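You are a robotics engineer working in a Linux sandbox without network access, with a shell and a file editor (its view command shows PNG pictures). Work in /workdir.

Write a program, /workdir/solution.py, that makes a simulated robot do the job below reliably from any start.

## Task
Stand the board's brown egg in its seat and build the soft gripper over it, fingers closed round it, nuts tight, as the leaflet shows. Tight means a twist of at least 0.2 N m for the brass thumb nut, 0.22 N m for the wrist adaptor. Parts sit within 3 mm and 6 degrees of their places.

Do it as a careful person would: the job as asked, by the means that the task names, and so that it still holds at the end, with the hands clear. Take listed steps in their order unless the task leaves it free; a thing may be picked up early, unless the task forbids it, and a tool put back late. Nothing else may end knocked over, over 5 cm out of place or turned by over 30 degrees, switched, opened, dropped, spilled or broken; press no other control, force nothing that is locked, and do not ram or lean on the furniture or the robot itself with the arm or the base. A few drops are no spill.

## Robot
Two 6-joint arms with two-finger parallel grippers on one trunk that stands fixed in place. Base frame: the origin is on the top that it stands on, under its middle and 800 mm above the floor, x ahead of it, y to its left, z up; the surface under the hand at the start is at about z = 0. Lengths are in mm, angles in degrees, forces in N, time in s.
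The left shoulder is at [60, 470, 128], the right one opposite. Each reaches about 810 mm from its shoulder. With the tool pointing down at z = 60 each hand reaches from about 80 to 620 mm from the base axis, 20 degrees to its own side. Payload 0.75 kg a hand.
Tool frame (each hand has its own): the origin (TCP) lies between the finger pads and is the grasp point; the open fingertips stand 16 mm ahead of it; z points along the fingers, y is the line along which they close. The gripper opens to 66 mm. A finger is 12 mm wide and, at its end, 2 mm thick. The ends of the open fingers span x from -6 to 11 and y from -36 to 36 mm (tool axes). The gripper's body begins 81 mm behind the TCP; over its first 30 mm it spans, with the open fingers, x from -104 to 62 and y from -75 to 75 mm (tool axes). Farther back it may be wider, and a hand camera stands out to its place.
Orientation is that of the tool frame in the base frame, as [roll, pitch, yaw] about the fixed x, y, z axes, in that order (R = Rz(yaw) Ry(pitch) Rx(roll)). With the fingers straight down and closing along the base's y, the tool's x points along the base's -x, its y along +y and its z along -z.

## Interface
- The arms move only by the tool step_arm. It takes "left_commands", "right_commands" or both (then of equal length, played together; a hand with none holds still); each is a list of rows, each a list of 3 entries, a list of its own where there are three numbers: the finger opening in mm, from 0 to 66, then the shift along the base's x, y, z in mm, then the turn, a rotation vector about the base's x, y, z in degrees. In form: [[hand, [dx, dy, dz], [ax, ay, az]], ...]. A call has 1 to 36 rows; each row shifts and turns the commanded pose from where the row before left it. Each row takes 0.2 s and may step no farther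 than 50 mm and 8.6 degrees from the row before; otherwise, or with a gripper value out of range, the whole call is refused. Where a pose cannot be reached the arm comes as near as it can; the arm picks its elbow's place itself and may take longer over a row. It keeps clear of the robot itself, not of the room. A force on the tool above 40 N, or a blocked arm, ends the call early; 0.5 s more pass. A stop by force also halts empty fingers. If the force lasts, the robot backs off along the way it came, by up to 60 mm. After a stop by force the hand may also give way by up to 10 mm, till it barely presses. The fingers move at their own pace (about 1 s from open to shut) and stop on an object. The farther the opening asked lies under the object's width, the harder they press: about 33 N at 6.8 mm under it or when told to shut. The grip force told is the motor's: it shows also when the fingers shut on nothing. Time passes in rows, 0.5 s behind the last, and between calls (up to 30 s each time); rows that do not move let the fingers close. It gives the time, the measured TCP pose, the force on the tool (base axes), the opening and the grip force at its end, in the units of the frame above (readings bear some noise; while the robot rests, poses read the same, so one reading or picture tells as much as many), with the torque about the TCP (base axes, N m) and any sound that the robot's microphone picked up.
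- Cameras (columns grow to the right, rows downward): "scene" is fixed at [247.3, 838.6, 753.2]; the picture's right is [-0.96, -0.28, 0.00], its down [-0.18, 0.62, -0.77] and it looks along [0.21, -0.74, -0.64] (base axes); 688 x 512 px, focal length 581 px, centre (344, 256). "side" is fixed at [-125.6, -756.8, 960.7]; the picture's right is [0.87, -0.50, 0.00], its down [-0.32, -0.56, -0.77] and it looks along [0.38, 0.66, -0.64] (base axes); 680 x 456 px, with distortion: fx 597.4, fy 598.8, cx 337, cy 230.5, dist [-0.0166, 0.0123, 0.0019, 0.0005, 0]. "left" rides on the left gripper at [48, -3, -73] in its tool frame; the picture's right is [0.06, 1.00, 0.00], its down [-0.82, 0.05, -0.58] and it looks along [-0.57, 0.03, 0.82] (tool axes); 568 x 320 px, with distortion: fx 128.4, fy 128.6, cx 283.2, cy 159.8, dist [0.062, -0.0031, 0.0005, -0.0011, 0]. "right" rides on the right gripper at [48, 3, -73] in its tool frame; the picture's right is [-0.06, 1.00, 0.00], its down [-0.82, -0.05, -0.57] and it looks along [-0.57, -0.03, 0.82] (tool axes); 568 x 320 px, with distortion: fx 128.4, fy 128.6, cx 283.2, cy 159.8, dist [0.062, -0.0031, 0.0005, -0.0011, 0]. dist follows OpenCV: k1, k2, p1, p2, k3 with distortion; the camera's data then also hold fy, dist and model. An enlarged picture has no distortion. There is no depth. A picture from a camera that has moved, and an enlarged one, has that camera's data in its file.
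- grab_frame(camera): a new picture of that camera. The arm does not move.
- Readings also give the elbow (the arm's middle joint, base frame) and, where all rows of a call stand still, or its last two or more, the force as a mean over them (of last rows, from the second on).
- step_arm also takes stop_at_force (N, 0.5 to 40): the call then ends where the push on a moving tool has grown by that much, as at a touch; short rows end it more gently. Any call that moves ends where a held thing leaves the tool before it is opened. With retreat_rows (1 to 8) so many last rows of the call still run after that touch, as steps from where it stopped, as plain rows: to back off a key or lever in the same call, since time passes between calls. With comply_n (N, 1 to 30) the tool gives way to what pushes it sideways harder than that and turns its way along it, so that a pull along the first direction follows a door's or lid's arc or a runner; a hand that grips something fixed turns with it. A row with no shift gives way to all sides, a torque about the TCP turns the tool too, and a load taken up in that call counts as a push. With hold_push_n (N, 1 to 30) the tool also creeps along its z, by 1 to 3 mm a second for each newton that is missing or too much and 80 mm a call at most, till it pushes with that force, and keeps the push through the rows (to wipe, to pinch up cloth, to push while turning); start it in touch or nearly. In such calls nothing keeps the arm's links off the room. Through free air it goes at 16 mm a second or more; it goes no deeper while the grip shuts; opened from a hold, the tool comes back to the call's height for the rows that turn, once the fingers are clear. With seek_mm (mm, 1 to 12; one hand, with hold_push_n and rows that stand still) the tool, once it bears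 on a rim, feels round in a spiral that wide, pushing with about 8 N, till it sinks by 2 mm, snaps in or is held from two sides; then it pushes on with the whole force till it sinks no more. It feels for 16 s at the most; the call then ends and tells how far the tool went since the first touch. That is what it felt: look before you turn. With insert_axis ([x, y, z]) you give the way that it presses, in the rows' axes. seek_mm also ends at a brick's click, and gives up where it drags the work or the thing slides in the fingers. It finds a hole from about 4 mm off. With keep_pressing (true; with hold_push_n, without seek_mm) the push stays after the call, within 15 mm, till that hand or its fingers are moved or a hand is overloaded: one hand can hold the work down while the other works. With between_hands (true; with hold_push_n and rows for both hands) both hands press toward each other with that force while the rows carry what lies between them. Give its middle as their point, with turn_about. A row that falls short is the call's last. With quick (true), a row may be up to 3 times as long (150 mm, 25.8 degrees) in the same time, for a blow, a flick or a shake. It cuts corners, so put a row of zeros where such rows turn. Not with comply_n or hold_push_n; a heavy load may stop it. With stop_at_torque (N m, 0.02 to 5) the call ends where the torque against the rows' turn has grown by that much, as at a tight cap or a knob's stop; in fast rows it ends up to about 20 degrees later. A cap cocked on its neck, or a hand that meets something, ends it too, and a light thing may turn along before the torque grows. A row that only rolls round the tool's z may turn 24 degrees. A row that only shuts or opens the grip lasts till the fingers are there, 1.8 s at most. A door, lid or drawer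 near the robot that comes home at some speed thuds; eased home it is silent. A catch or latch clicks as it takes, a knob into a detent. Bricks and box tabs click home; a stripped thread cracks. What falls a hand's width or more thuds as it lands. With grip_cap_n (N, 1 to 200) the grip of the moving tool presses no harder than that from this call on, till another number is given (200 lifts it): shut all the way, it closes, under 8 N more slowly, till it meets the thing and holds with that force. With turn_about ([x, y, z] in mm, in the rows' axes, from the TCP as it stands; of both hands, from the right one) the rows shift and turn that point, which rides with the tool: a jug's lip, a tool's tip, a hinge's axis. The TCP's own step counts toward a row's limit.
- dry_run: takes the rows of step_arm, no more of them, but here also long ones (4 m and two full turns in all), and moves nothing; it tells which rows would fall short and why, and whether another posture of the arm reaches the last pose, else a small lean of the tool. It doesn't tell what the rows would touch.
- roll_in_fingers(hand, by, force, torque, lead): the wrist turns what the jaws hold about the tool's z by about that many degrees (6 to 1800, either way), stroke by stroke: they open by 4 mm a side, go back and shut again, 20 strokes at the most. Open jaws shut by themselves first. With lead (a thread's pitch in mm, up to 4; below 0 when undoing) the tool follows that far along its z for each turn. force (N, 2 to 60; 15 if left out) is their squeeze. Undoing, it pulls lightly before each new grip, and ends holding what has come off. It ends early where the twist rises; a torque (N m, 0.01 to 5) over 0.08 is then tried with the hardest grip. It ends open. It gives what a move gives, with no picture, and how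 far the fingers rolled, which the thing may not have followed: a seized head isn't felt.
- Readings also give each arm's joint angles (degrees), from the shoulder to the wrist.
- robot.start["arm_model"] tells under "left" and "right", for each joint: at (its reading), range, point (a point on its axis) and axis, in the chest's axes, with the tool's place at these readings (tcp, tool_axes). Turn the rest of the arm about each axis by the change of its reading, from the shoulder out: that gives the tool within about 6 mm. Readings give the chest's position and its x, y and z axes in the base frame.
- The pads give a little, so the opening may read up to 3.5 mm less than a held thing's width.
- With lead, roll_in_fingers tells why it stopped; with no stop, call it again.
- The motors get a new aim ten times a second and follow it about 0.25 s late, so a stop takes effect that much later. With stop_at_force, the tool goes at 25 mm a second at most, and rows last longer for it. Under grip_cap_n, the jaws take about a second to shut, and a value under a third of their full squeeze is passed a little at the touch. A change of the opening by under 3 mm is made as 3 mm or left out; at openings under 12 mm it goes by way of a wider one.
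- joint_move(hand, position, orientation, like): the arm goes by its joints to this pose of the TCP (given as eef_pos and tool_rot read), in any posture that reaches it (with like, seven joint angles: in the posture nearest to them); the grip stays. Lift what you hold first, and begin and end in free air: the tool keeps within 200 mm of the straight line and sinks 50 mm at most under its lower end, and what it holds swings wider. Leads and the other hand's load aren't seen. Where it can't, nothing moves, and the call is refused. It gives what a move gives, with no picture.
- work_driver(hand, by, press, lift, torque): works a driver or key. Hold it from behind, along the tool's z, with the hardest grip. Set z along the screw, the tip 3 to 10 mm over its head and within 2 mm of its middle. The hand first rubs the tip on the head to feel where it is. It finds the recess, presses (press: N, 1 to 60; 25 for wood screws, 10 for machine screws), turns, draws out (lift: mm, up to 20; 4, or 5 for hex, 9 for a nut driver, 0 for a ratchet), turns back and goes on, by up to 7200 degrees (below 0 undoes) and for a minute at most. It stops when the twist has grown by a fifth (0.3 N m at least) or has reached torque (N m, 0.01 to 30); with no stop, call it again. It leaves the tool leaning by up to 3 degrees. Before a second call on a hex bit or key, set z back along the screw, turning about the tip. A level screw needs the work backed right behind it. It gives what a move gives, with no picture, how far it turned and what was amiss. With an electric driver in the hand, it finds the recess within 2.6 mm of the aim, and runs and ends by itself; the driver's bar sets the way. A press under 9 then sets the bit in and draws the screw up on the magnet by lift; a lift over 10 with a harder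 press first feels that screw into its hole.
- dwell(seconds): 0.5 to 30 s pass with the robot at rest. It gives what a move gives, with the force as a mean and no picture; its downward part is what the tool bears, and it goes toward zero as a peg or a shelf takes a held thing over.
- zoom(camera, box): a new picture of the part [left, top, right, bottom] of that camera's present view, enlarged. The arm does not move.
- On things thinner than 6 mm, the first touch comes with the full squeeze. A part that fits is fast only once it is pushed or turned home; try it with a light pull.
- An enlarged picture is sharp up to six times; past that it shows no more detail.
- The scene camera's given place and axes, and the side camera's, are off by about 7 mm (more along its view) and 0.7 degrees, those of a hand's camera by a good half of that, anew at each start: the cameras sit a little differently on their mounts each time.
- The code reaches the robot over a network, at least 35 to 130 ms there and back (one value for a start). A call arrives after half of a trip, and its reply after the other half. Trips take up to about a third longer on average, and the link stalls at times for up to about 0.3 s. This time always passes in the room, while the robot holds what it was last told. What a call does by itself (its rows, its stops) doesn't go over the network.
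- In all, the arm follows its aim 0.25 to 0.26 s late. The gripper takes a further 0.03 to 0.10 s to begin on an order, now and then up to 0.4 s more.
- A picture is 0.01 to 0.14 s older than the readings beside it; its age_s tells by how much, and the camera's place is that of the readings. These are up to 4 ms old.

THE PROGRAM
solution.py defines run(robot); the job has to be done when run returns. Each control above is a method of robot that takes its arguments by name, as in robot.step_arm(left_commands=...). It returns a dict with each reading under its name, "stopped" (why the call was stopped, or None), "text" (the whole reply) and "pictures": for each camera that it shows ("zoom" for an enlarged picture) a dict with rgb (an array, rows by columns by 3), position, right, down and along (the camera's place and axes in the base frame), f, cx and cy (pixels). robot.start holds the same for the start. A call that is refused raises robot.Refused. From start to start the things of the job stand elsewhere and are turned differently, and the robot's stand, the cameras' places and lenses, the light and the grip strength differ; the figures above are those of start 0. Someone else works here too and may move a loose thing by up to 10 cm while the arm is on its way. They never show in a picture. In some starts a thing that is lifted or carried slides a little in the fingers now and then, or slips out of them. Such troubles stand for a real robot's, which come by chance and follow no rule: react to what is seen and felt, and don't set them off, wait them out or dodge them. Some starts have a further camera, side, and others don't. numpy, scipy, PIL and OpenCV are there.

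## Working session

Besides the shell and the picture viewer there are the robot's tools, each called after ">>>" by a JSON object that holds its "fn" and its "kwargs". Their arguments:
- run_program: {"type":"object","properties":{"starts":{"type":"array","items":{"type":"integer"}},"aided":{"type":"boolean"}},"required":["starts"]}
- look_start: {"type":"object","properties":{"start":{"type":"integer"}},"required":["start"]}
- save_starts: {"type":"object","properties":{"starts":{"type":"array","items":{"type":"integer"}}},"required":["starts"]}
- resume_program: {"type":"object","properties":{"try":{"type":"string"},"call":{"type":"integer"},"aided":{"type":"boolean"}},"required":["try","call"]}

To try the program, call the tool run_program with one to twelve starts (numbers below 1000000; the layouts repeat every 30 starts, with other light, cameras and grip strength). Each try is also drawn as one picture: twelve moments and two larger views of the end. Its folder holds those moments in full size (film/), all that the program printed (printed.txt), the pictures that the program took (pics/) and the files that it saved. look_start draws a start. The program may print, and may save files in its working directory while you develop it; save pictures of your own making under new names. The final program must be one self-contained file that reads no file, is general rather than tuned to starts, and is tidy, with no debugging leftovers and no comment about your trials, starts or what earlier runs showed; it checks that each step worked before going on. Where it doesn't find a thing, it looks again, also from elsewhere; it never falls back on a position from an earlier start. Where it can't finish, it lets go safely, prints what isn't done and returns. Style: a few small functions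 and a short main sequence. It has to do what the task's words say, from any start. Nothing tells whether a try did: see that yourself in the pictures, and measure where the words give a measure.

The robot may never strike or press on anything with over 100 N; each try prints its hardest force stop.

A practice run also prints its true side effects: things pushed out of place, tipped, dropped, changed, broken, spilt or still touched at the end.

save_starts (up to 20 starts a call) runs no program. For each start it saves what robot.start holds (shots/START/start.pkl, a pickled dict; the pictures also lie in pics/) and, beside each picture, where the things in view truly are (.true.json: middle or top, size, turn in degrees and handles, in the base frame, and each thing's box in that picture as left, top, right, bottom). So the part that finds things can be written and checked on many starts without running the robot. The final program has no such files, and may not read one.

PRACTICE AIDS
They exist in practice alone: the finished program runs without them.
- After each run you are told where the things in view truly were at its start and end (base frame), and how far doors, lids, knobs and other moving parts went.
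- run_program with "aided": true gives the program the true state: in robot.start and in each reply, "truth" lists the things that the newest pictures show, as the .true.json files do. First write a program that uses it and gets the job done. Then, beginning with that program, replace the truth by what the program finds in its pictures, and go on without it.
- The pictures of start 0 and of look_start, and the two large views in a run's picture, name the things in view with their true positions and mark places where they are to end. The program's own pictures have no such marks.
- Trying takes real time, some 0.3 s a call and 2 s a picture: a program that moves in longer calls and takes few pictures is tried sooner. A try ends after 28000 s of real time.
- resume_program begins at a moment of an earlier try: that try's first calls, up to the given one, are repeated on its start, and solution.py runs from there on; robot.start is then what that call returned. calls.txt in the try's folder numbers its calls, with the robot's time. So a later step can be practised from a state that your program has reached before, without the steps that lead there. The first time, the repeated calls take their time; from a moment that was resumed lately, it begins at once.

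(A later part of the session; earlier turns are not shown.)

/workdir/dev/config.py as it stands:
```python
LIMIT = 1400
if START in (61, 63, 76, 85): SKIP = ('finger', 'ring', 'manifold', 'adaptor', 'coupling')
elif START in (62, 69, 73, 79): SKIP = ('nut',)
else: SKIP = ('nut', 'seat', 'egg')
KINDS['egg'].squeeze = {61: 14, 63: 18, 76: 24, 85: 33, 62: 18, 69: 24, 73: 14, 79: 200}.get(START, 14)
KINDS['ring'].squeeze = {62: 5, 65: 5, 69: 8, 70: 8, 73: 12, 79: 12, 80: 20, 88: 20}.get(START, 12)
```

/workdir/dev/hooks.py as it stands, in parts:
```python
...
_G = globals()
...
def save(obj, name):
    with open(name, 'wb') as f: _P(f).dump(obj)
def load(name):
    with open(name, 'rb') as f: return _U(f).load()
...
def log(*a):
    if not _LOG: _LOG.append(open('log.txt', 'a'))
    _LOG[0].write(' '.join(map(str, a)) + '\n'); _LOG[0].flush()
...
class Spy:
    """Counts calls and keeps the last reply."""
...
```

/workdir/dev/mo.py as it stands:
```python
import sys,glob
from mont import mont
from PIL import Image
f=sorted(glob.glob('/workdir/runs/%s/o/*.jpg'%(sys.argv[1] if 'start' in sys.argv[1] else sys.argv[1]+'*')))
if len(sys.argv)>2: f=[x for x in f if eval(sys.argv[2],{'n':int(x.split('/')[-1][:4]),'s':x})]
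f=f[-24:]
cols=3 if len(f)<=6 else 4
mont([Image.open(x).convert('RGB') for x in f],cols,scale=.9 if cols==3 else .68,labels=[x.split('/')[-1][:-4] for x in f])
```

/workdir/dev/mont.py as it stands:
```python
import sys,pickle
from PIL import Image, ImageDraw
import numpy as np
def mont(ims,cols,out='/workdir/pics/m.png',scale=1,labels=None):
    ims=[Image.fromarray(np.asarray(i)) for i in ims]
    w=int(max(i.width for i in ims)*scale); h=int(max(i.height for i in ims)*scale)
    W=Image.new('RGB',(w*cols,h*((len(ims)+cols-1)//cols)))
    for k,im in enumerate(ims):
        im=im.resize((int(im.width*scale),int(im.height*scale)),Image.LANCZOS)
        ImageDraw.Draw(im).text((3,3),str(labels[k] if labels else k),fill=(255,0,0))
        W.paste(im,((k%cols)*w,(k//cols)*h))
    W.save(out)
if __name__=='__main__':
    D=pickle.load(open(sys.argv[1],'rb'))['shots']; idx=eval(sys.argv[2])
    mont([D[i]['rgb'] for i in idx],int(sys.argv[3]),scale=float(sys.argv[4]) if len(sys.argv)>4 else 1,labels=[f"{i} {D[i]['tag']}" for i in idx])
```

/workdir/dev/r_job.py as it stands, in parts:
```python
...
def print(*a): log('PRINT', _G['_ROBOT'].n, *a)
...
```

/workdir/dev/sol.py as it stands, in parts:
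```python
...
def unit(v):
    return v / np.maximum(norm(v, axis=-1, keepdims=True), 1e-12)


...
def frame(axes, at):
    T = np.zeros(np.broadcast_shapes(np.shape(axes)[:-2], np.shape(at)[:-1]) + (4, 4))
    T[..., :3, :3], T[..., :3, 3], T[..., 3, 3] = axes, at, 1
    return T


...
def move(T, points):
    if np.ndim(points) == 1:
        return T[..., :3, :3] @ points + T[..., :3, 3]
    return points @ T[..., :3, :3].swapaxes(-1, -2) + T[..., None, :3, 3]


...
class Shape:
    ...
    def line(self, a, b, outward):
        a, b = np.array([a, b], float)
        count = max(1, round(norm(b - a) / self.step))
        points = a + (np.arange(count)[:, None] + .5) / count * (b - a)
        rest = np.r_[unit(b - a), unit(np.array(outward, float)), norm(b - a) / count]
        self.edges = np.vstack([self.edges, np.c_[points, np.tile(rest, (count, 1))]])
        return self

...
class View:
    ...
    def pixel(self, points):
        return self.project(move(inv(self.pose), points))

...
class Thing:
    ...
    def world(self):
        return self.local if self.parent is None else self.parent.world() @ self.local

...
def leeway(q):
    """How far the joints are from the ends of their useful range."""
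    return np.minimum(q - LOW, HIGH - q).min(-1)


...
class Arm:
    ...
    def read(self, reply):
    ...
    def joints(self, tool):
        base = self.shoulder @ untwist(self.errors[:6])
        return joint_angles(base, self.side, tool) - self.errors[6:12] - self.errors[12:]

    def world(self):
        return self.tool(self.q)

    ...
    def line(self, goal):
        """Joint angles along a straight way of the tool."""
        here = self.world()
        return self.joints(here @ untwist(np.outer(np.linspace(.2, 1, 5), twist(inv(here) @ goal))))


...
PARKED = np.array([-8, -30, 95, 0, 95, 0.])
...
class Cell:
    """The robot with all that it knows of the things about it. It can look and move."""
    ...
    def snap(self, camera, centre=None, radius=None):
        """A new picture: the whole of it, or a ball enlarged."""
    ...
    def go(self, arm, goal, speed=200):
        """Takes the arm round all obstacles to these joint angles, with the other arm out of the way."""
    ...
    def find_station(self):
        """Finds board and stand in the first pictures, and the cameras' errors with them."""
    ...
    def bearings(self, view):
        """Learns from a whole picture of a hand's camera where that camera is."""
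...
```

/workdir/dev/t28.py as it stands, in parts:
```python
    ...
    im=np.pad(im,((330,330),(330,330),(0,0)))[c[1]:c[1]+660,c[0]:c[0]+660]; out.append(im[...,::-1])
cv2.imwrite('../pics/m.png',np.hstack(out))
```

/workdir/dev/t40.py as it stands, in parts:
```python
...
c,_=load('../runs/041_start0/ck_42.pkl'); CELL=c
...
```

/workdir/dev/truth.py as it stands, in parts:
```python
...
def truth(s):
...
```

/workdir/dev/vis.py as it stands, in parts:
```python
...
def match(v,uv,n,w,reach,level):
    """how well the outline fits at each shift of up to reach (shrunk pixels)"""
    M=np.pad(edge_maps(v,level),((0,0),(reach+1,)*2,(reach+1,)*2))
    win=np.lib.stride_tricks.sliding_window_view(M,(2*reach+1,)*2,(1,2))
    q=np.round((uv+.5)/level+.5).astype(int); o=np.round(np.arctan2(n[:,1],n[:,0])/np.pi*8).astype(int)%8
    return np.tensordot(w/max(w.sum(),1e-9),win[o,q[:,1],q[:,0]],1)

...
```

```bash
cd /workdir; grep -n "slipped" runs/04*/log.txt | grep -v PRINT | cut -c1-140; echo; for s in 73; do n=$(grep -n "slipped" runs/043_start$s/log.txt | head -1 | cut -d: -f1); sed -n "$((n-14)),$((n+3))p" runs/043_start$s/log.txt | grep -v "see.*\(board\|stand\|palm\) True" | cut -c1-230; done; echo; s=76; n=$(grep -n "slipped" runs/043_start$s/log.txt | head -1 | cut -d: -f1); sed -n "$((n-10)),$((n+2))p" runs/043_start$s/log.txt | cut -c1-230
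```

```text
runs/041_start2/log.txt:260:slide calls 370-371 SETBACK the finger has slipped
runs/041_start8/log.txt:331:slide calls 424-476 SETBACK the finger has slipped
runs/043_start70/log.txt:202:draw_out calls 327-338 SETBACK the finger has slipped
runs/043_start73/log.txt:690:insert calls 611-646 SETBACK the ring has slipped
runs/043_start73/log.txt:765:insert calls 709-740 SETBACK the ring has slipped
runs/043_start76/log.txt:171:draw_out calls 212-216 SETBACK the palm has slipped

   see 617 left finger True score 0.59 seen 182 sur 5 / score 0.63 seen 183 sur 2 / score 0.67 seen 173 sur 1 step [ 0.7 -0.8  0.9 -2.5  0.3  0.8] doubt [0.1 0.1 0.3 0.1 0.1 0.2]
    align 611-627 [ 1.3  1.2 -1.2 -1.   0.9 -0.6] doubt [0.3 0.6 1.2 0.9 0.7 0.2]
    enter True 0.6,-1.4,-0.7|-3  0.5,-0.2,-3.3|-5  0.5,-0.3,-3.6|1  0.4,-0.5,-4.4|3  0.4,-0.3,-4.8|1  0.3,-0.2,-5.0|3  0.1,0.1,-5.4|2  0.1,0.2,-5.5|2  0.0,0.5,-5.6|3
    press 637 7 {} went [-0.2  0.1 -2.7] err [-0.1  0.3 13.7 -0.4 -0.  -0.4] F [ 2.9 -2.3 10.2] mean [3.93, -1.97, 9.01] w 10.2 t 1.8 
    press 638 7 {} went [-0.1 -0.1 -1.1] err [-0.2  0.2 12.6 -0.5 -0.1 -0.4] F [ 3.3 -2.8 10.8] mean [3.79, -2.61, 9.84] w 9.9 t 1.7 
    press 639 7 {} went [-0.2  0.1 -0.1] err [-0.3  0.3 12.5 -0.8 -0.2 -0.5] F [ 2.9 -1.  12.4] mean [3.21, -2.17, 10.26] w 10.2 t 1.8 
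    press 640 15 {} went [ 0.1 -0.3 -2. ] err [-0.4 -0.4 10.5 -1.8 -0.5 -0.5] F [ 1.7 -1.  16.8] mean [1.87, -1.52, 15.57] w 10.2 t 1.7 
    press 641 15 {} went [-0.  -0.4 -1.6] err [-0.6 -0.9  8.9 -2.2 -0.6 -0.6] F [ 1.9 -1.7 16. ] mean [1.73, -1.53, 17.59] w 10.2 t 1.8 
    press 642 15 {} went [-0.5  0.8 -7.8] err [-0.8  0.   1.1 -1.3 -0.5 -0.5] F [ 1.5  0.  13.8] mean [1.68, -1.22, 15.38] w 10.2 t 1.7 
    press 643 15 {} went [ 0.4  1.2 -7.7] err [ 0.   0.3 -6.7 -1.8 -0.5 -0.9] F [ 1.7  0.1 16.9] mean [1.73, -0.4, 14.82] w 11.7 t 2.4 
    press 644 15 {} went [-0.  -0.1  0. ] err [-0.   0.1 -6.7 -2.3 -0.6 -0.9] F [ 1.8 -0.3 17.6] mean [1.71, -0.4, 18.0] w 11.7 t 1.7 
   see 646 left ring False score 0.24 seen 127 sur 1 / score 0.54 seen 130 sur 7 / score 0.53 seen 131 sur 2 step [ 2.1 -6.7 -1.6 10.9 -0.2 -0. ] doubt [0.2 0.4 0.8 0.9 0.7 0. ]
insert calls 611-646 SETBACK the ring has slipped
PRINT 646 Once more: the ring has slipped.

    identify ['palm'] 60 evidence -1.3 score 0.32 like 0.64 at [ 59.6 230.4 -10. ] tilt 53
    identify ['palm'] 2 evidence 18.6 score 0.83 like 0.87 at [ 76.  200.4   6.6] tilt 0
   see 199 left palm True score 0.83 seen 556 sur 0 step [-1.   0.1  0.   0.   0.   0. ] doubt [1.5 1.5 1.5 2.5 2.5 2.5]
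confirm palm calls 193-199 t 275 cpu 5.6 [ 75.1 200.4   6.5] tilt 0
easiest calls 199-199 t 275 cpu 0.2 palm [ 75.1 200.4   6.5] tilt 0 left theta 15 tilt 15 rest None
   see 202 left board True score 0.78 seen 220 sur 1 step [-0.4  0.3  0.   0.   0.1  0.1] doubt [1.  0.8 0.9 0.2 0.1 0.2]
   see 203 left palm True score 0.83 seen 429 sur 5 step [-0.8 -0.5  0.3 -0.1 -0.1 -0. ] doubt [0.5 0.5 0.7 0.2 0.2 0.2]
   see 207 left board True score 0.83 seen 154 sur 1 step [-0.   0.1 -0.4  0.   0.1  0. ] doubt [0.7 0.6 0.7 0.1 0.1 0.1]
   see 208 left palm True score 0.84 seen 348 sur 1 step [ 0.1 -0.2 -0.1 -0.  -0.  -0. ] doubt [0.3 0.4 0.4 0.2 0.2 0.1]
pick palm calls 199-212 t 298 cpu 1.0 back 50 width 16.7 off [ 0.1  0.1 -0.5  0.4 -0.3  0.3]
draw_out calls 212-216 SETBACK the palm has slipped
PRINT 216 Once more: the palm has slipped.
   see 217 scene board True score 0.77 seen 529 sur 0 step [ 0.1  0.  -0.1  0.   0.   0. ] doubt [0.3 0.1 0.4 0.  0.  0. ]
```

```bash
cd /workdir; python3 - <<'E'
import re,glob
# large in-hand steps seen by the hand camera
for f in sorted(glob.glob('runs/043*/log.txt')):
    held=None; out=[]
    for l in open(f):
        m=re.match(r'pick (\w+) calls \d+-(\d+)',l)
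        if m and 'SETBACK' not in l: held=m.group(1); n0=int(m.group(2)); k=0; ph='lift'
        if l.startswith('draw_out'): ph='carry'
        if l.startswith('bring'): ph='align'
        if l.lstrip().startswith(('enter','press')): ph='in'
        if l.startswith(('release','recover')): held=None
        m=re.match(r'\s+see (\d+) (left|right) (\w+) (\w+) (.*) step \[(.*?)\]',l)
        if m and held==m.group(3):
            st=[float(x) for x in m.group(6).split()]
            if (m.group(5).count('score')>1 or max(map(abs,st[:3]))>3) and ph!='in': out.append('%s@%s:%s %s %s'%(held,m.group(1),ph,m.group(4)[0],[round(x) for x in st]))
    print(f[-10:-8],'; '.join(out)[:900])
E
```

```text
61 
62 egg@151:lift T [4, 3, 1, 7, -7, 0]; finger@632:lift T [0, 0, -4, 1, -3, 0]
63 
65 
69 seat@69:carry T [0, 0, -3, 1, 1, 0]
70 palm@164:carry T [1, 0, 0, 0, -2, 2]; finger@265:lift T [2, 0, -4, 1, 3, -2]; finger@338:lift F [-2, -13, 7, -28, 1, -13]
73 finger@288:lift T [-4, 0, -2, -2, 11, 0]; ring@661:carry F [2, -8, 1, -20, 3, 0]; ring@664:carry F [1, -4, 10, 32, 0, 0]
76 seat@54:carry T [2, 1, -3, 3, -5, 0]; egg@125:lift T [0, 4, 0, 7, 0, 0]
79 egg@127:lift T [4, 3, 0, 7, -7, 0]; finger@645:lift T [2, 0, -3, 0, 3, 0]
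80 finger@381:lift T [1, 0, -4, 1, 3, 0]; finger@442:lift T [2, 0, -3, 0, -4, 0]Traceback (most recent call last):
  File "<stdin>", line 15, in <module>
ValueError: max() iterable argument is empty
```

```bash
cd /workdir; for s in 62 65 69 70 80 88; do echo "== $s"; awk '/^FIT ring/{on=1} /^FIT manifold/{on=0} on' runs/043_start$s/log.txt | grep -E "press|^insert|^FIT" | sed -E 's/ +press [0-9]+ ([0-9]+) (\{.*\}) went \[[^]]*\] err \[ *[-0-9.]+ +[-0-9.]+ +([-0-9.]+)[^]]*\].*mean \[[^,]*, [^,]*, ([-0-9.]+)\] w ([0-9.]+).*/\1:\3(\4,w\5)/; s/ +press [0-9]+ 3 .*/seek/; s/^insert.*(SETBACK.*|cpu.*)/[\1]\n/' | tr '\n' ' ' | cut -c1-1500; echo; done
```

```text
== 62
FIT ring 1 3:-0.5(5.64,w14.5) 9:-1.7(8.36,w14.5) 9:-3.(10.78,w14.5) 9:-3.1(11.33,w14.5) 17:-5.3(15.86,w14.5) 17:-5.3(19.79,w14.5) 9:-2.4(4.58,w14.5) 9:-4.5(9.3,w14.5) 9:-4.8(11.1,w14.5) 17:-4.9(16.19,w14.5) [cpu 4.3 ]  FIT ring 2 FIT ring 3 

== 65
FIT ring 1 3:-10.1(5.98,w12.5) 7:-8.3(7.2,w12.5) 7:-6.7(8.48,w12.5) 7:1.8(5.96,w14.5) 7:3.6(8.61,w14.5) 7:4.(9.12,w14.5) 7:4.(9.14,w14.5) 15:4.4(13.92,w14.5) 15:4.4(16.51,w14.5) 7:-7.(5.34,w14.5) 7:-5.5(7.98,w14.5) 7:-5.3(8.51,w14.5) 15:-5.1(13.31,w14.5) 7:-8.5(6.84,w14.5) 7:-7.(8.9,w14.5) 7:-6.5(8.98,w14.5) 7:-6.5(9.36,w14.5) 15:-6.(13.69,w14.5) 15:-6.(16.09,w14.5) [SETBACK the ring does not go home]  FIT ring 2 7:8.5(5.57,w14.5) 7:6.4(8.41,w14.5) 7:3.2(8.71,w14.5) 7:-1.1(8.49,w14.5) 7:-3.4(8.86,w14.5) 7:-5.2(9.27,w14.5) 15:-5.6(13.21,w14.5) 15:-5.5(16.9,w14.5) 7:5.(4.65,w14.5) 7:0.6(7.24,w14.5) 7:-0.6(8.94,w14.5) 7:-2.2(9.17,w14.5) 7:-4.4(8.66,w14.5) 7:-5.7(9.5,w14.9) 15:-6.(13.71,w14.5) 15:-6.1(16.77,w14.5) 7:4.9(2.76,w14.5) 7:-3.9(7.43,w14.5) 7:-4.6(9.52,w14.5) 7:-5.2(9.06,w14.5) 7:-5.4(9.88,w14.5) 15:-5.5(14.8,w14.5) [SETBACK the ring does not go home]  FIT ring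 3 3:1.8(6.19,w14.5) 7:1.7(10.15,w14.5) 15:1.8(14.41,w14.5) [cpu 0.9 ]  

== 69
FIT ring 1 7:-1.(4.93,w14.5) 7:-0.2(8.91,w14.5) 7:0.7(9.72,w14.5) 7:1.6(9.25,w14.5) 7:2.4(9.64,w14.5) 7:2.4(10.07,w14.5) 15:2.7(14.4,w14.5) 15:2.7(17.47,w14.5) 7:-0.1(3.82,w14.5) 7:1.2(7.35,w14.5) 7:2.3(8.91,w14.5) 7:2.2(9.36,w14.5) 15:2.5(13.81,w14.5) 3:-13.(6.95,w14.5) 7:-12.5(7.81,w14.5) 7:-12.1(9.13,w14.5) 7:-12.1(9.37,w14.5) 15:-6.6(12.53,w14.8) 15:1.2(13.68,w14.5) 15:1.3(16.82,w14.5) [SETBACK the ring does not go home]  FIT ring 2 FIT ring 3 3:-0.7(6.1,w15.0) 7:-1.7(7.41,w15.0) 7:-2.6(9.67,w15.0) 7:-2.6(9.91,w15.0) 15:-2.8(14.25,w15.0) [cpu 1.7 ]  

== 70

== 80
FIT ring 1 7:-13.5(7.42,w9.4) 7:3.5(5.18,w14.0) 7:5.2(9.18,w14.0) 7:5.6(9.82,w14.0) 7:5.7(10.12,w14.0) 15:5.5(14.75,w14.0) [cpu 2.6 ]  FIT ring 2 3:0.6(6.45,w14.0) 7:-0.4(8.01,w14.2) 7:-1.(9.79,w14.0) 7:-1.2(10.49,w14.0) 15:-1.4(14.55,w14.0) 7:4.6(5.96,w14.0) 7:-0.8(7.88,w14.0) 7:-2.6(9.3,w14.0) 7:-3.1(9.68,w14.0) 7:-3.1(9.87,w14.0) 15:-3.6(14.78,w14.0) 15:-3.7(17.48,w14.0) [cpu 6.5 ]  FIT ring 3 7:-6.1(6.39,w14.0) 7:-4.3(9.43,w14.0) 7:-0.7(9.13,w14.0) 7:1.(9.56,w14.0) 7:1.3(10.06,w14.0) 15:2.3(14.56,w14.0) 15:2.8(16.91,w14.0) 15:2.9(17.87,w14.0) 7:2.6(2.65,w14.0) 7:17.7(2.47,w14.0) 7:18.(9.37,w14.0) 15:18.1(13.95,w14.0) 7:1.7(2.79,w14.0) 7:17.8(2.31,w14.0) 7:20.1(6.99,w14.0) 7:20.1(9.73,w14.0) 15:20.4(14.34,w14.0) [SETBACK the ring does not go home]  9:-13.4(8.4,w9.4) 9:-11.3(10.28,w10.7) 9:2.5(7.32,w14.6) 9:4.1(10.47,w14.6) 9:3.6(11.66,w14.6) 17:4.1(16.78,w14.7) 17:4.7(19.39,w14.7) 17:5.3(20.38,w14.7) 17:6.(20.47,w14.7) 17:6.8(20.25,w14.7) 17:6.8(20.68,w14.7) 9:3.(3.7,w14.3) 9:5.(8.51,w14.3) 9:5.6(10.41,w14.3) 9:5.7(11.42,w14.3) 17:6.4(15.95,w14.3) 17:8.1(18.96,w14.3) 17:6.6(20.82,w14.3) 9:-11.(8.16,w14.2) 9:-8.3(10.17,w14.2)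 9:-7.6(11.29,w14.2) 9:-7.5(11.26,w14.2) 17:-7.(16.61,w14.2) 17:-6.9(19.81,w14.2) [SETBACK the ring does not go home]  11:-11.3(7.4,w9.1) 11:-8.(11.04,w9.1) 11:-7.7(13.01,w9.1) 19:-7.(18.25,w9.1) 19:-6.7(22.14,w9.1) 11:-10.6(9.28,w9.1) 11:-8.1(11.66,w9.1) 11:-7.7(13.31,w9.1) 11:-7.8(13.94,w9.1) 19:-7.1(19.58,w9.1) 19:-7.1(21.91,w9.1) 11:-10.9(8.46,w9.1)

== 88
FIT ring 1 3:2.9(7.12,w14.0) 7:2.8(10.96,w14.0) 15:3.3(15.5,w14.2) 15:3.2(18.13,w14.0) 7:-0.4(4.48,w14.0) 7:1.4(8.76,w14.0) 7:2.6(9.85,w14.0) 7:2.7(10.4,w14.0) 15:3.1(14.88,w14.2) 15:3.3(18.23,w14.2) [cpu 6.8 ]  FIT ring 2 9:-13.7(7.8,w9.0) 9:-11.3(9.66,w9.0) 9:-10.9(10.9,w9.0) 9:-11.(10.91,w9.0) 17:-10.7(15.13,w9.0) 17:-10.4(18.46,w9.0) 9:-13.7(7.28,w9.0) 9:-10.8(9.66,w9.0) 9:-9.3(10.45,w9.0) 9:-10.(11.3,w9.0) 17:-9.8(15.16,w9.0) 9:-13.1(8.58,w9.0) 9:-10.6(10.17,w9.0) 9:-10.3(10.74,w9.0) 17:-9.8(14.55,w9.0) 17:-9.6(18.71,w9.0) [SETBACK the ring does not go home]  11:13.5(7.12,w9.0) 11:10.5(10.08,w9.0) 11:10.3(11.59,w9.0) 19:9.6(16.13,w9.0) 19:9.3(19.86,w9.0) 11:12.6(7.16,w9.0) 11:9.3(10.05,w9.0) 11:8.9(11.18,w9.0) 11:8.6(12.37,w9.0) 19:8.2(16.53,w9.0) 19:7.5(20.01,w9.0) 19:7.(21.24,w9.0) 19:6.6(21.34,w9.0) 19:4.9(21.92,w9.2) 19:3.7(21.92,w9.2) 11:9.4(8.1,w9.0) 11:6.7(12.45,w9.0) 11:6.6(13.75,w9.0) 19:6.1(17.53,w9.0) 19:5.2(21.62,w9.0) 19:5.(22.62,w9.2) [SETBACK the ring does not go home]  
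```

```bash
cd /workdir; ls pics | head -80; ls dev | tr '\n' ' '; ls runs | tr '\n' ' '
```

```text
leaf.png
m.png
m2.png
m_adaptor.png
m_coupling.png
m_nut.png
m_ring.png
m_seat.png
sheet.png
sheet1.png
__pycache__ base.py cams006.pkl config.py fit005.pkl hooks.py id17.pkl kin.py mo.py mock.py mont.py o0.txt o1.txt planall.py plot.py r_exp.py r_job.py r_look.py r_noise.py r_sag.py r_survey.py resume.txt seqs.pkl sfit.py shapes.py sol.py sum.sh t1.py t10.py t11.py t12.py t13.py t14.py t15.py t16.py t17.py t18.py t19.py t2.py t20.py t21.py t22.py t23.py t24.py t25.py t26.py t27.py t28.py t29.py t3.py t4.py t40.py t41.py t5.py t50.py t51.py t52.py t53.py t54.py t55.py t6.py t7.py t8.py t9.py tints.pkl truth.py v1.py v2.py v3.py v4.py vis.py 001_start0 004_start0 004_start30 005_start0 005_start30 005_start60 005_start90 006_start0 006_start1 006_start22 007_start0 008_start0 008_start7 009_start0 010_start0 011_start0 011_start1 012_start0 013_start0 014_start0 015_start0 016_start0 017_start0 018_start0 019_start0 020_start0 021_start11 021_start13 021_start29 021_start4 022_start16 022_start19 022_start2 022_start24 022_start27 022_start3 022_start6 022_start9 023_start16 024_start16 024_start19 025_start16 026_start16 027_start16 028_start16 029_start16 030_start16 031_start16 032_start16 033_start16 034_start16 035_start16 036_start16 037_start16 037_start3 037_start46 038_start16 039_start1 040_start0 040_start1 040_start13 040_start2 040_start6 040_start8 041_start0 041_start1 041_start13 041_start2 041_start6 041_start8 042_start24 043_start61 043_start62 043_start63 043_start65 043_start69 043_start70 043_start73 043_start76 043_start79 043_start80 043_start85 043_start88 
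```

```bash
cd /workdir; cp -r src src_2; cat build.py; cat dev/r_job.py; cat > dev/r_hand.py <<'E'
def run(robot):
    robot = _G['_ROBOT'] = Spy(robot); c = _G['CELL'] = Cell(robot); c.find_station()
    arm = c.arms[0]; cam = c.fixed[0]; out = []
    c.go(c.arms[1], PARKED); arm.opening = 27
    eye = cam.world()[:3, 3]; at = np.array([300, 330, 260.])
    w = unit(eye - at); s = unit(np.cross(Z, w)); u = np.cross(w, s)
    for name, R in (('side', np.c_[s, -w, -u]), ('side2', np.c_[-s, w, -u]), ('front', np.c_[w, s, -u]), ('back', np.c_[-w, -s, -u])):
        if np.linalg.det(R) < 0: R[:, 1] *= -1
        q = arm.joints(frame(R, at)); log(name, q, leeway(q))
        if leeway(q) < 0: continue
        c.go(arm, q); c.bearings(c.snap(arm.camera))
        v = c.snap(cam, move(arm.world(), np.array([-20, 0, -100.])), 130)
        out.append((name, v, arm.world(), arm.width))
    save(out, 'hand.pkl')
E
python3 build.py hooks.py r_hand.py
```

```text
import glob,sys,os
here=os.path.dirname(os.path.abspath(__file__))
code=''.join(open(f).read() for f in sorted(glob.glob(here+'/src/[a-z]_*.py'))).rstrip()+'\n'
open(here+'/dev/sol.py','w').write(code)
if len(sys.argv)>1:
    extra=''.join('\n\n'+open(here+'/dev/'+f).read() for f in sys.argv[1:] if f!='final')
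    open(here+'/solution.py','w').write(code+extra)
VERBOSE = 1; TRIES = 3; SKIP = (); LIMIT = 9999
START = int(''.join(ch for ch in os.getcwd().split('/')[-1].replace('mock', 'start').split('start')[-1].split('_')[0] if ch.isdigit()) or 0)
exec(open('/workdir/dev/config.py').read())
class TimeUp(BaseException): pass
_print = print
def print(*a): log('PRINT', _G['_ROBOT'].n, *a)
_fit2 = fit
def fit(cell, name, base, *a, **k):
    if base is None: return
    try: return _fit2(cell, name, base, *a, **k)
    except Setback as e:
        log('FAILED', e)
        if name == 'palm': raise
_play = Arm.play
def _limited(s, *a, **k):
    if s.robot.time > _G.setdefault('T0', s.robot.time) + LIMIT: raise TimeUp
    r = _play(s, *a, **k)
    if r and 'seek_mm' not in k and 'stop_at_torque' not in k: log('   STOP', s.robot.n, r[:200])
    return r
Arm.play = _limited
def run(robot):
    try:
        c, _ = start(robot); build(c)
    except TimeUp: log('TIME UP')
    except Setback as e: log('ENDED', e)
    except Exception:
        import traceback; log('CRASH', traceback.format_exc())
    checkpoint(CELL)
```

>>> {"fn": "run_program", "kwargs": {"starts": [0]}}

```text
start 0: the program ran to its end; ended at 12 s after 1 calls; force stops 0; side effects: none; picture: runs/044_start0/film.png
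truly, at the start (base frame, mm): egg seat middle [219.0, 205.0, 18.0], turned 95.0 degrees; test egg middle [342.0, 362.0, 51.0], turned 94.0 degrees; gripper palm middle [490.0, 352.0, 52.0], turned -42.0 degrees; bellows finger middle [457.0, -44.0, 109.0], turned 0.0 degrees; seal ring middle [518.0, -156.0, 21.0], turned 102.0 degrees; bellows finger middle [457.0, -100.0, 109.0], turned 0.0 degrees; seal ring middle [413.0, -22.0, 28.0], turned 82.0 degrees; bellows finger middle [457.0, -156.0, 109.0], turned 0.0 degrees; seal ring middle [282.0, 184.0, 28.0], turned -9.0 degrees; air manifold middle [280.0, -65.0, 29.0], turned -90.0 degrees; brass thumb nut middle [347.0, 276.0, 30.0], turned -73.0 degrees; brass thumb nut middle [295.0, 284.0, 30.0], turned -174.0 degrees; brass thumb nut middle [263.0, 66.0, 30.0], turned -74.0 degrees; wrist adaptor middle [302.0, -194.0, 45.0], turned -32.0 degrees; inlet coupling middle [195.0, 256.0, 7.0], turned 111.0 degrees; trial stand middle [376.0, 100.0, 110.0], turned -90.0 degrees
truly, at the end (base frame, mm): egg seat middle [219.0, 205.0, 18.0], turned 95.0 degrees; test egg middle [342.0, 362.0, 51.0], turned 94.0 degrees; gripper palm middle [490.0, 352.0, 52.0], turned -42.0 degrees; bellows finger middle [457.0, -44.0, 109.0], turned 0.0 degrees; seal ring middle [518.0, -156.0, 21.0], turned 102.0 degrees; bellows finger middle [457.0, -100.0, 109.0], turned 0.0 degrees; seal ring middle [413.0, -22.0, 28.0], turned 82.0 degrees; bellows finger middle [457.0, -156.0, 109.0], turned 0.0 degrees; seal ring middle [282.0, 184.0, 28.0], turned -9.0 degrees; air manifold middle [280.0, -65.0, 29.0], turned -90.0 degrees; brass thumb nut middle [347.0, 276.0, 30.0], turned -73.0 degrees; brass thumb nut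 middle [295.0, 284.0, 30.0], turned -174.0 degrees; brass thumb nut middle [263.0, 66.0, 30.0], turned -74.0 degrees; wrist adaptor middle [302.0, -194.0, 45.0], turned -32.0 degrees; inlet coupling middle [195.0, 256.0, 7.0], turned 111.0 degrees; trial stand middle [376.0, 100.0, 110.0], turned -90.0 degrees
```

```bash
cd /workdir; cat runs/044_start0/log.txt; cat runs/044_start0/printed.txt
```

```text
side [ 47.9   4.1  89.8 -31.5 122.1  45.9] -1.1182462472438743
side2 [  47.9    4.1   89.8  -31.5  122.1 -134.1] -1.1182462472438743
front [ 47.9   4.1  89.8 -31.5 122.1 -44.1] -1.1182462472438743
back [ 47.9   4.1  89.8 -31.5 122.1 135.9] -1.1182462472438743
```

```bash
cd /workdir; sed -i 's/\[300, 330, 260.\]/[380, 330, 190.]/' dev/r_hand.py; python3 build.py hooks.py r_hand.py
```

```text
(no output)
```

>>> {"fn": "run_program", "kwargs": {"starts": [3]}}

```text
start 3: the program ran to its end; ended at 32 s after 13 calls; force stops 0; side effects: none; picture: runs/045_start3/film.png
truly, at the start (base frame, mm): egg seat middle [218.0, 192.0, 37.0], turned 23.0 degrees; test egg middle [507.0, 23.0, 34.0], turned -105.0 degrees; gripper palm middle [455.0, 263.0, 52.0], turned -69.0 degrees; bellows finger middle [407.0, -144.0, 109.0], turned 0.0 degrees; seal ring middle [383.0, -317.0, 12.0], turned -2.0 degrees; bellows finger middle [407.0, -200.0, 109.0], turned 0.0 degrees; seal ring middle [421.0, -77.0, 28.0], turned -175.0 degrees; bellows finger middle [406.0, -256.0, 109.0], turned 0.0 degrees; seal ring middle [451.0, -166.0, 28.0], turned -118.0 degrees; air manifold middle [226.0, -167.0, 29.0], turned 174.0 degrees; brass thumb nut middle [443.0, 137.0, 30.0], turned -21.0 degrees; brass thumb nut middle [310.0, 210.0,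 30.0], turned 41.0 degrees; brass thumb nut middle [289.0, 261.0, 30.0], turned -99.0 degrees; wrist adaptor middle [336.0, -118.0, 45.0], turned -74.0 degrees; inlet coupling middle [198.0, 18.0, 30.0], turned -141.0 degrees; trial stand middle [326.0, 0.0, 110.0], turned -90.0 degrees
truly, at the end (base frame, mm): egg seat middle [218.0, 192.0, 37.0], turned 23.0 degrees; test egg middle [507.0, 23.0, 34.0], turned -105.0 degrees; gripper palm middle [455.0, 263.0, 52.0], turned -69.0 degrees; bellows finger middle [407.0, -144.0, 109.0], turned 0.0 degrees; seal ring middle [383.0, -317.0, 12.0], turned -2.0 degrees; bellows finger middle [407.0, -200.0, 109.0], turned 0.0 degrees; seal ring middle [421.0, -77.0, 28.0], turned -175.0 degrees; bellows finger middle [406.0, -256.0, 109.0], turned 0.0 degrees; seal ring middle [451.0, -166.0, 28.0], turned -118.0 degrees; air manifold middle [226.0, -167.0, 29.0], turned 174.0 degrees; brass thumb nut middle [443.0, 137.0, 30.0], turned -21.0 degrees; brass thumb nut middle [310.0, 210.0, 30.0], turned 41.0 degrees; brass thumb nut middle [289.0, 261.0, 30.0], turned -99.0 degrees; wrist adaptor middle [336.0, -118.0, 45.0], turned -74.0 degrees; inlet coupling middle [198.0, 18.0, 30.0], turned -141.0 degrees; egg middle [249.0, 358.0, 34.0], turned -167.0 degrees
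```

```bash
cd /workdir/dev; cat ../runs/045_start3/log.txt; cat truth.py; python3 - <<'E'
from truth import truth
import numpy as np
for s in range(30):
    o,th=truth(s)
    print(s,[(t['name'][-4:],(np.array(t['centre'])-o).round().astype(int).tolist(),round(t.get('tilt',0))) for t in th if 'egg' in t['name'] and t['name']!='egg box lid' and 'box' not in t['name']])
E
```

```text
side [ 43.5  16.3  88.7 -39.9 108.2  42.4] 12.78696005337359
side2 [  43.6   16.3   88.7  -39.9  108.  -137.6] 13.034051517100721
front [ 43.7  16.5  88.6 -40.1 107.6 -47.5] 13.40354182388461
back [ 43.7  16.5  88.4 -40.  107.8 132.6] 13.221265864728252
import json,glob
import numpy as np
PARTS=['egg seat','test egg','gripper palm','bellows finger','seal ring','air manifold','brass thumb nut','wrist adaptor','inlet coupling','trial stand']
def truth(s):
    th={}
    for f in glob.glob(f'/workdir/shots/{s%30}/pics/*.true.json'):
        for t in json.load(open(f))['things']: th[t['name'],tuple(t['centre'])]=t
    th=list(th.values())
    st=[t for t in th if t['name']=='trial stand']
    if st: o=np.array([st[0]['centre'][0]-16,st[0]['centre'][1],0.])
    else:
        f=[t['centre'] for t in th if t['name']=='bellows finger']; o=np.array([f[0][0]-97,np.mean(f,0)[1]+200,0.])
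    return np.round(o/10)*10,th
0 [('seat', [-141, 105, 18], 83), (' egg', [-18, 262, 51], 0)]
1 [('seat', [-143, 31, 18], 90), (' egg', [-287, 232, 20], 100)]
2 [('seat', [-17, 263, 37], 0), (' egg', [-80, 258, 53], 0)]
3 [('seat', [-92, 192, 37], 0), (' egg', [197, 23, 34], 88)]
4 [('seat', [-109, 183, 37], 0), (' egg', [-30, 198, 51], 0)]
5 [('seat', [129, 115, 37], 0), (' egg', [-80, 258, 53], 0)]
6 [('seat', [-107, 55, 37], 0), (' egg', [-61, 166, 51], 0)]
7 [('seat', [-92, -87, 37], 0), (' egg', [-80, 258, 53], 0)]
8 [('seat', [129, 41, 37], 0), (' egg', [-28, 268, 51], 0)]
9 [('seat', [137, -14, 37], 0), (' egg', [-113, -4, 51], 0)]
10 [('seat', [-114, 109, 37], 0), (' egg', [-235, 228, 20], 99)]
11 [('seat', [-144, 126, 18], 90), (' egg', [-167, 235, 20], 99)]
12 [('seat', [-141, -24, 18], 83), (' egg', [-96, 201, 51], 0)]
13 [('seat', [-106, -142, 37], 0), (' egg', [-156, 177, 20], 107)]
14 [('seat', [-93, -53, 37], 0), (' egg', [-103, 18, 51], 0)]
15 [('seat', [-9, 268, 37], 0), (' egg', [-80, 258, 53], 0)]
16 [('seat', [-52, 204, 37], 0), (' egg', [-93, 61, 51], 0)]
17 [('seat', [-112, 134, 37], 0), (' egg', [196, 67, 33], 107)]
18 [('seat', [-139, -36, 18], 90), (' egg', [-80, 258, 53], 0)]
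19 [('seat', [129, 88, 37], 0), (' egg', [-80, 258, 53], 0)]
20 [('seat', [-141, 80, 18], 83), (' egg', [-80, 258, 53], 0)]
21 [('seat', [7, 146, 37], 0), (' egg', [-80, 258, 53], 0)]
22 [('seat', [143, 17, 37], 0), (' egg', [-109, 41, 51], 0)]
23 [('seat', [62, 147, 37], 0), (' egg', [-80, 258, 53], 0)]
24 [('seat', [-80, 125, 37], 0), (' egg', [-80, 258, 53], 0)]
25 [('seat', [-141, 166, 18], 84), (' egg', [205, 15, 33], 107)]
26 [('seat', [-27, 187, 37], 0), (' egg', [-80, 258, 53], 0)]
27 [('seat', [-108, 197, 37], 0), (' egg', [204, 80, 33], 107)]
28 [('seat', [-51, -191, 37], 0), (' egg', [-80, 258, 53], 0)]
29 [('seat', [-75, 169, 37], 0), (' egg', [108, 117, 51], 0)]
```

```bash
cd /workdir/dev; cat > t60.py <<'E'
from sol import *
exec(open('hooks.py').read())
out = load('../runs/045_start3/hand.pkl'); ims=[]
for name, v, T, w in out:
    im = cv2.resize(np.clip((v.rgb/255.)**.6*255,0,255).astype(np.uint8), None, fx=1.3, fy=1.3, interpolation=cv2.INTER_CUBIC)
    def P(p): return tuple(((v.pixel(move(T, np.array(p,float)))+.5)*1.3-.5).round().astype(int).tolist())
    if name.startswith('side'):
        for x in range(-120, 81, 20):
            cv2.line(im, P((x,0,-220)), P((x,0,0)), (0,255,0) if x else (255,0,0), 1); cv2.putText(im,str(x),P((x,0,12)),0,.4,(255,255,0))
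        for z in range(-220, 1, 20):
            cv2.line(im, P((-120,0,z)), P((80,0,z)), (0,255,0), 1); cv2.putText(im,str(z),P((90,0,z)),0,.4,(255,255,0))
    else:
        for x in range(-80, 81, 20):
            cv2.line(im, P((0,x,-220)), P((0,x,0)), (0,255,0) if x else (255,0,0), 1); cv2.putText(im,str(x),P((0,x,12)),0,.4,(255,255,0))
        for z in range(-220, 1, 20):
            cv2.line(im, P((0,-80,z)), P((0,80,z)), (0,255,0), 1); cv2.putText(im,str(z),P((0,90,z)),0,.4,(255,255,0))
    raw = cv2.resize(np.clip((v.rgb/255.)**.6*255,0,255).astype(np.uint8), None, fx=1.3, fy=1.3, interpolation=cv2.INTER_CUBIC)
    ims.append(cv2.addWeighted(im,.4,raw,.6,0))
cv2.imwrite('../pics/m.png', np.vstack([np.hstack(ims[:2]), np.hstack(ims[2:])])[...,::-1])
E
python3 t60.py
```

```text
(no output)
```

View /workdir/pics/m.png

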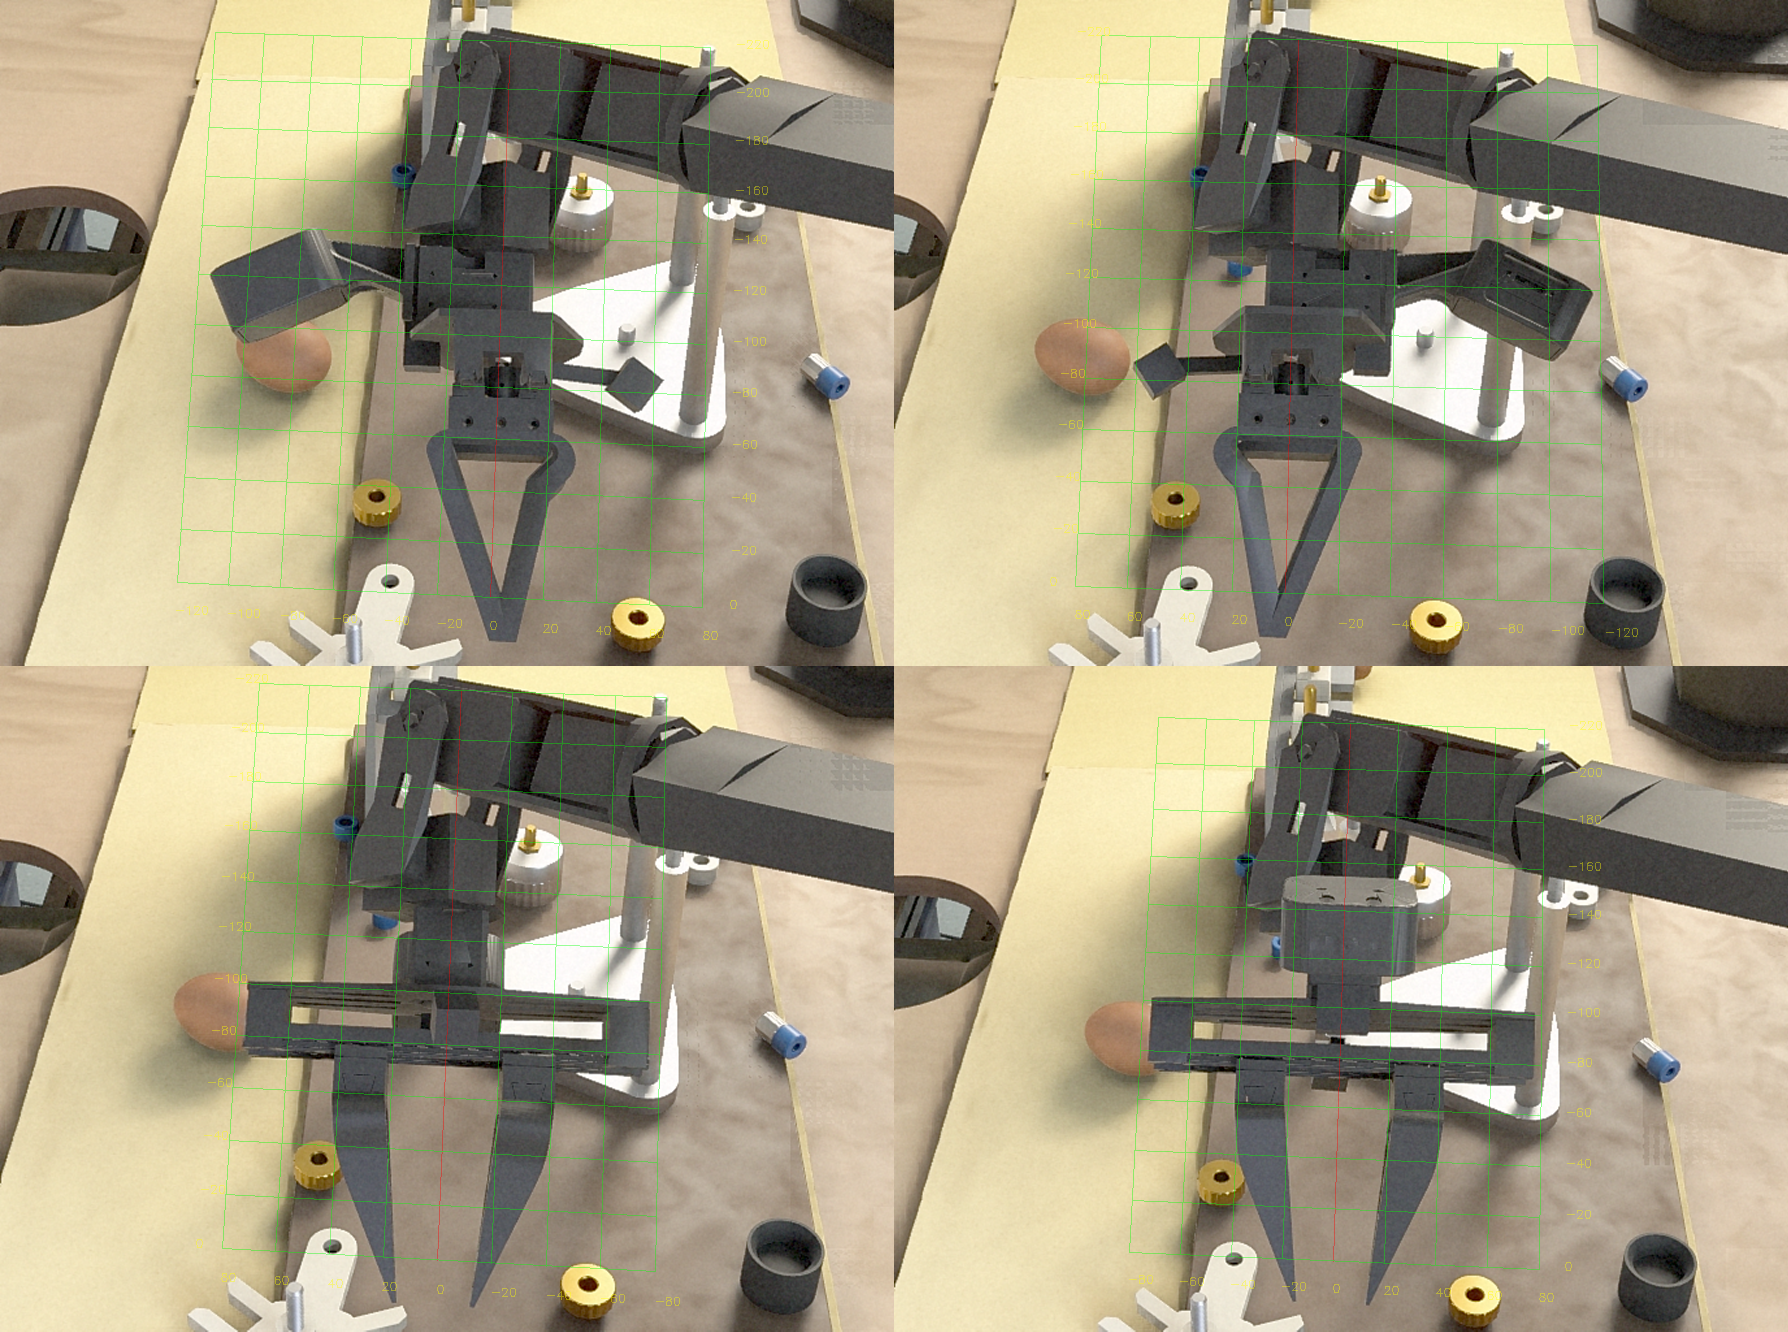

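```bash
cd /workdir; for s in 62 61 79; do echo == $s; awk '/^FIT egg/{on=1} /^FIT palm/{on=0} on' runs/043_start$s/log.txt | grep -E "see [0-9]+ \w+ egg|^pick|misfit .* doubt" | sed -E 's/ +see //; s/score //g; s/ sur [0-9]+//g; s/doubt.*\[(.*)\]$/d \1/' | cut -c1-150 | head -14; done; cd dev; python3 mo.py 043_start79 '"egg" in s and 118<n<142'
```

```text
== 62
134 left egg True 0.83 seen 108 step [-0.4  1.7  0.2  1.4  1.2 -0. ] d 2.  2.  1.6 2.5 2.5 0.1
138 right egg True 0.84 seen 83 step [-0.  -0.8  1.4 -0.9 -1.2  0. ] d 0.9 0.7 1.  0.7 0.8 0.1
143 right egg True 0.85 seen 80 step [ 0.1  0.  -0.3 -0.1 -0.3  0. ] d 0.8 0.7 1.1 0.5 0.6 0.2
pick egg calls 134-147 t 232 cpu 2.1 back 50 width 39.8 off [-0.2  0.2 -0.5  0.5 -0.2 -0.3]
151 right egg True 0.85 seen 122 step [ 3.7  3.   0.9  7.  -6.6 -0. ] d 1.6 1.6 1.3 3.2 3.1 0.1
154 right egg True 0.87 seen 74 step [ 1.6  1.5 -0.7  2.3 -2.3 -0. ] d 1.4 1.3 0.2 2.4 2.5 0.1
160 right egg True 0.86 seen 109 step [ 0.5  0.4 -0.1  0.6 -0.7 -0. ] d 1.3 1.3 0.2 2.3 2.4 0.1
163 right egg True 0.86 seen 91 step [-0.7 -0.7  0.2 -1.6  1.6 -0. ] d 1.3 1.2 0.2 2.4 2.5 0.1
166 right egg True 0.86 seen 95 step [-0.4 -0.5  0.2 -1.2  1.2 -0. ] d 1.2 1.2 0.2 2.3 2.4 0.1
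177 right egg True 0.86 seen 97 step [ 0.1  0.1  0.1  0.1 -0.2 -0. ] d 1.2 1.1 0.2 2.4 2.5 0.1
200 right egg True 0.87 seen 89 step [ 0.6  0.5 -1.1  1.6 -1.1  0. ] d 2.  2.  1.5 2.5 2.5 0.1
    misfit 0.5 mm 1.9 deg [ 0.6  0.5 -0.4  1.5 -1.1  0. ] d 358.2 -54.6  -0.4
== 61
94 left egg True 0.81 seen 121 step [ 0.4  0.8  0.6  0.1 -0.1 -0. ] d 2.  2.  1.5 2.5 2.5 0.1
97 left egg True 0.79 seen 128 step [-0.5 -0.5  0.  -0.3 -0.1  0. ] d 0.6 1.2 0.7 1.1 0.6 0.1
102 left egg True 0.78 seen 129 step [-0.3 -0.3  0.  -0.2 -0.1  0. ] d 0.4 0.9 0.6 0.8 0.4 0.1
pick egg calls 94-106 t 197 cpu 0.8 back 50 width 40.9 off [-0.  -0.   0.6 -0.2 -0.3 -0.6]
110 left egg True 0.82 seen 130 step [ 0.4 -1.1  0.6 -2.8 -0.7 -0. ] d 1.1 2.1 1.2 3.9 2.2 0. 
113 left egg True 0.80 seen 119 step [ 0.   0.3 -0.   0.6  0.  -0. ] d 0.3 0.7 0.4 0.9 0.5 0. 
116 left egg True 0.82 seen 122 step [ 0.1 -0.   0.  -0.1 -0.3 -0. ] d 0.2 0.6 0.4 0.8 0.4 0. 
133 left egg True 0.87 seen 130 step [ 0.1  0.1 -0.1  0.  -0.1 -0. ] d 2.  2.  1.6 2.5 2.5 0.1
137 left egg True 0.84 seen 128 step [-0.1 -0.4 -0.5 -0.1  0.1  0. ] d 0.7 0.8 1.1 0.7 0.7 0.1
142 left egg True 0.81 seen 129 step [-0.  -0.1 -0.2 -0.2  0.1  0. ] d 0.4 0.4 0.3 0.6 0.6 0.1
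pick egg calls 133-146 t 242 cpu 0.9 back 50 width 40.9 off [-0.2  0.2 -1.3  0.8 -0.7 -0.1]
150 left egg True 0.80 seen 129 step [ 0.9  0.4 -0.5 -0.6 -0.5  0. ] d 1.6 1.6 1.3 3.2 3.1 0. 
153 left egg True 0.85 seen 87 step [ 0.   0.  -0.  -0.4  0.5 -0. ] d 0.7 0.8 0.2 1.  0.9 0. 
159 left egg True 0.86 seen 119 step [ 0.1  0.3  0.   0.4 -0.1  0. ] d 0.7 0.8 0.2 1.  0.9 0. 
== 79
106 left egg True 0.85 seen 126 step [-1.7  0.6  0.2 -0.9  0.9  0. ] d 2.  2.  1.6 2.5 2.5 0.1
110 right egg True 0.84 seen 84 step [-0.7  2.1 -1.6 -0.5 -0.3  0.1] d 0.6 0.8 1.2 0.8 0.7 0.1
115 right egg True 0.85 seen 81 step [ 0.5 -0.3 -0.8  0.1  0.1 -0. ] d 0.5 0.5 0.3 0.6 0.6 0.1
pick egg calls 106-123 t 200 cpu 1.1 back 50 width 39.5 off [-1.9 -0.1  1.  -0.4  0.7  0.3]
127 right egg True 0.87 seen 116 step [ 4.1  3.3  0.   7.  -7.3 -0. ] d 1.6 1.6 1.2 3.2 3.2 0. 
130 right egg True 0.88 seen 63 step [ 0.9  0.8 -0.1  0.7 -0.6 -0. ] d 1.  0.9 0.2 1.4 1.5 0. 
136 right egg True 0.87 seen 105 step [ 1.   0.9 -0.1  1.4 -1.4 -0. ] d 1.  0.9 0.2 1.4 1.5 0. 
139 right egg True 0.88 seen 99 step [ 0.9  0.7 -0.2  1.3 -1.5 -0. ] d 0.9 0.8 0.2 1.3 1.4 0. 
143 right egg True 0.88 seen 95 step [ 0.6  0.5 -0.1  1.  -1.  -0. ] d 0.9 0.8 0.2 1.3 1.4 0. 
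154 right egg True 0.87 seen 92 step [ 0.4  0.4 -0.1  0.7 -0.8 -0. ] d 0.9 0.8 0.2 1.3 1.4 0. 
177 right egg True 0.86 seen 92 step [-3.1  0.9  0.3  2.3  5.5  0. ] d 2.  2.  1.5 2.5 2.5 0.1
180 right egg True 0.84 seen 108 step [-1.5  0.1 -0.4  0.2  7.  -0. ] d 1.3 0.3 0.4 0.6 2.  0.1
183 right egg True 0.83 seen 114 step [-0.8 -0.1  0.4 -0.5  1.1  0. ] d 0.5 0.3 0.3 0.5 0.9 0.1
186 right egg True 0.87 seen 109 step [ 0.1 -0.1  0.1 -0.2 -0.2  0. ] d 0.3 0.3 0.3 0.4 0.6 0.1
```

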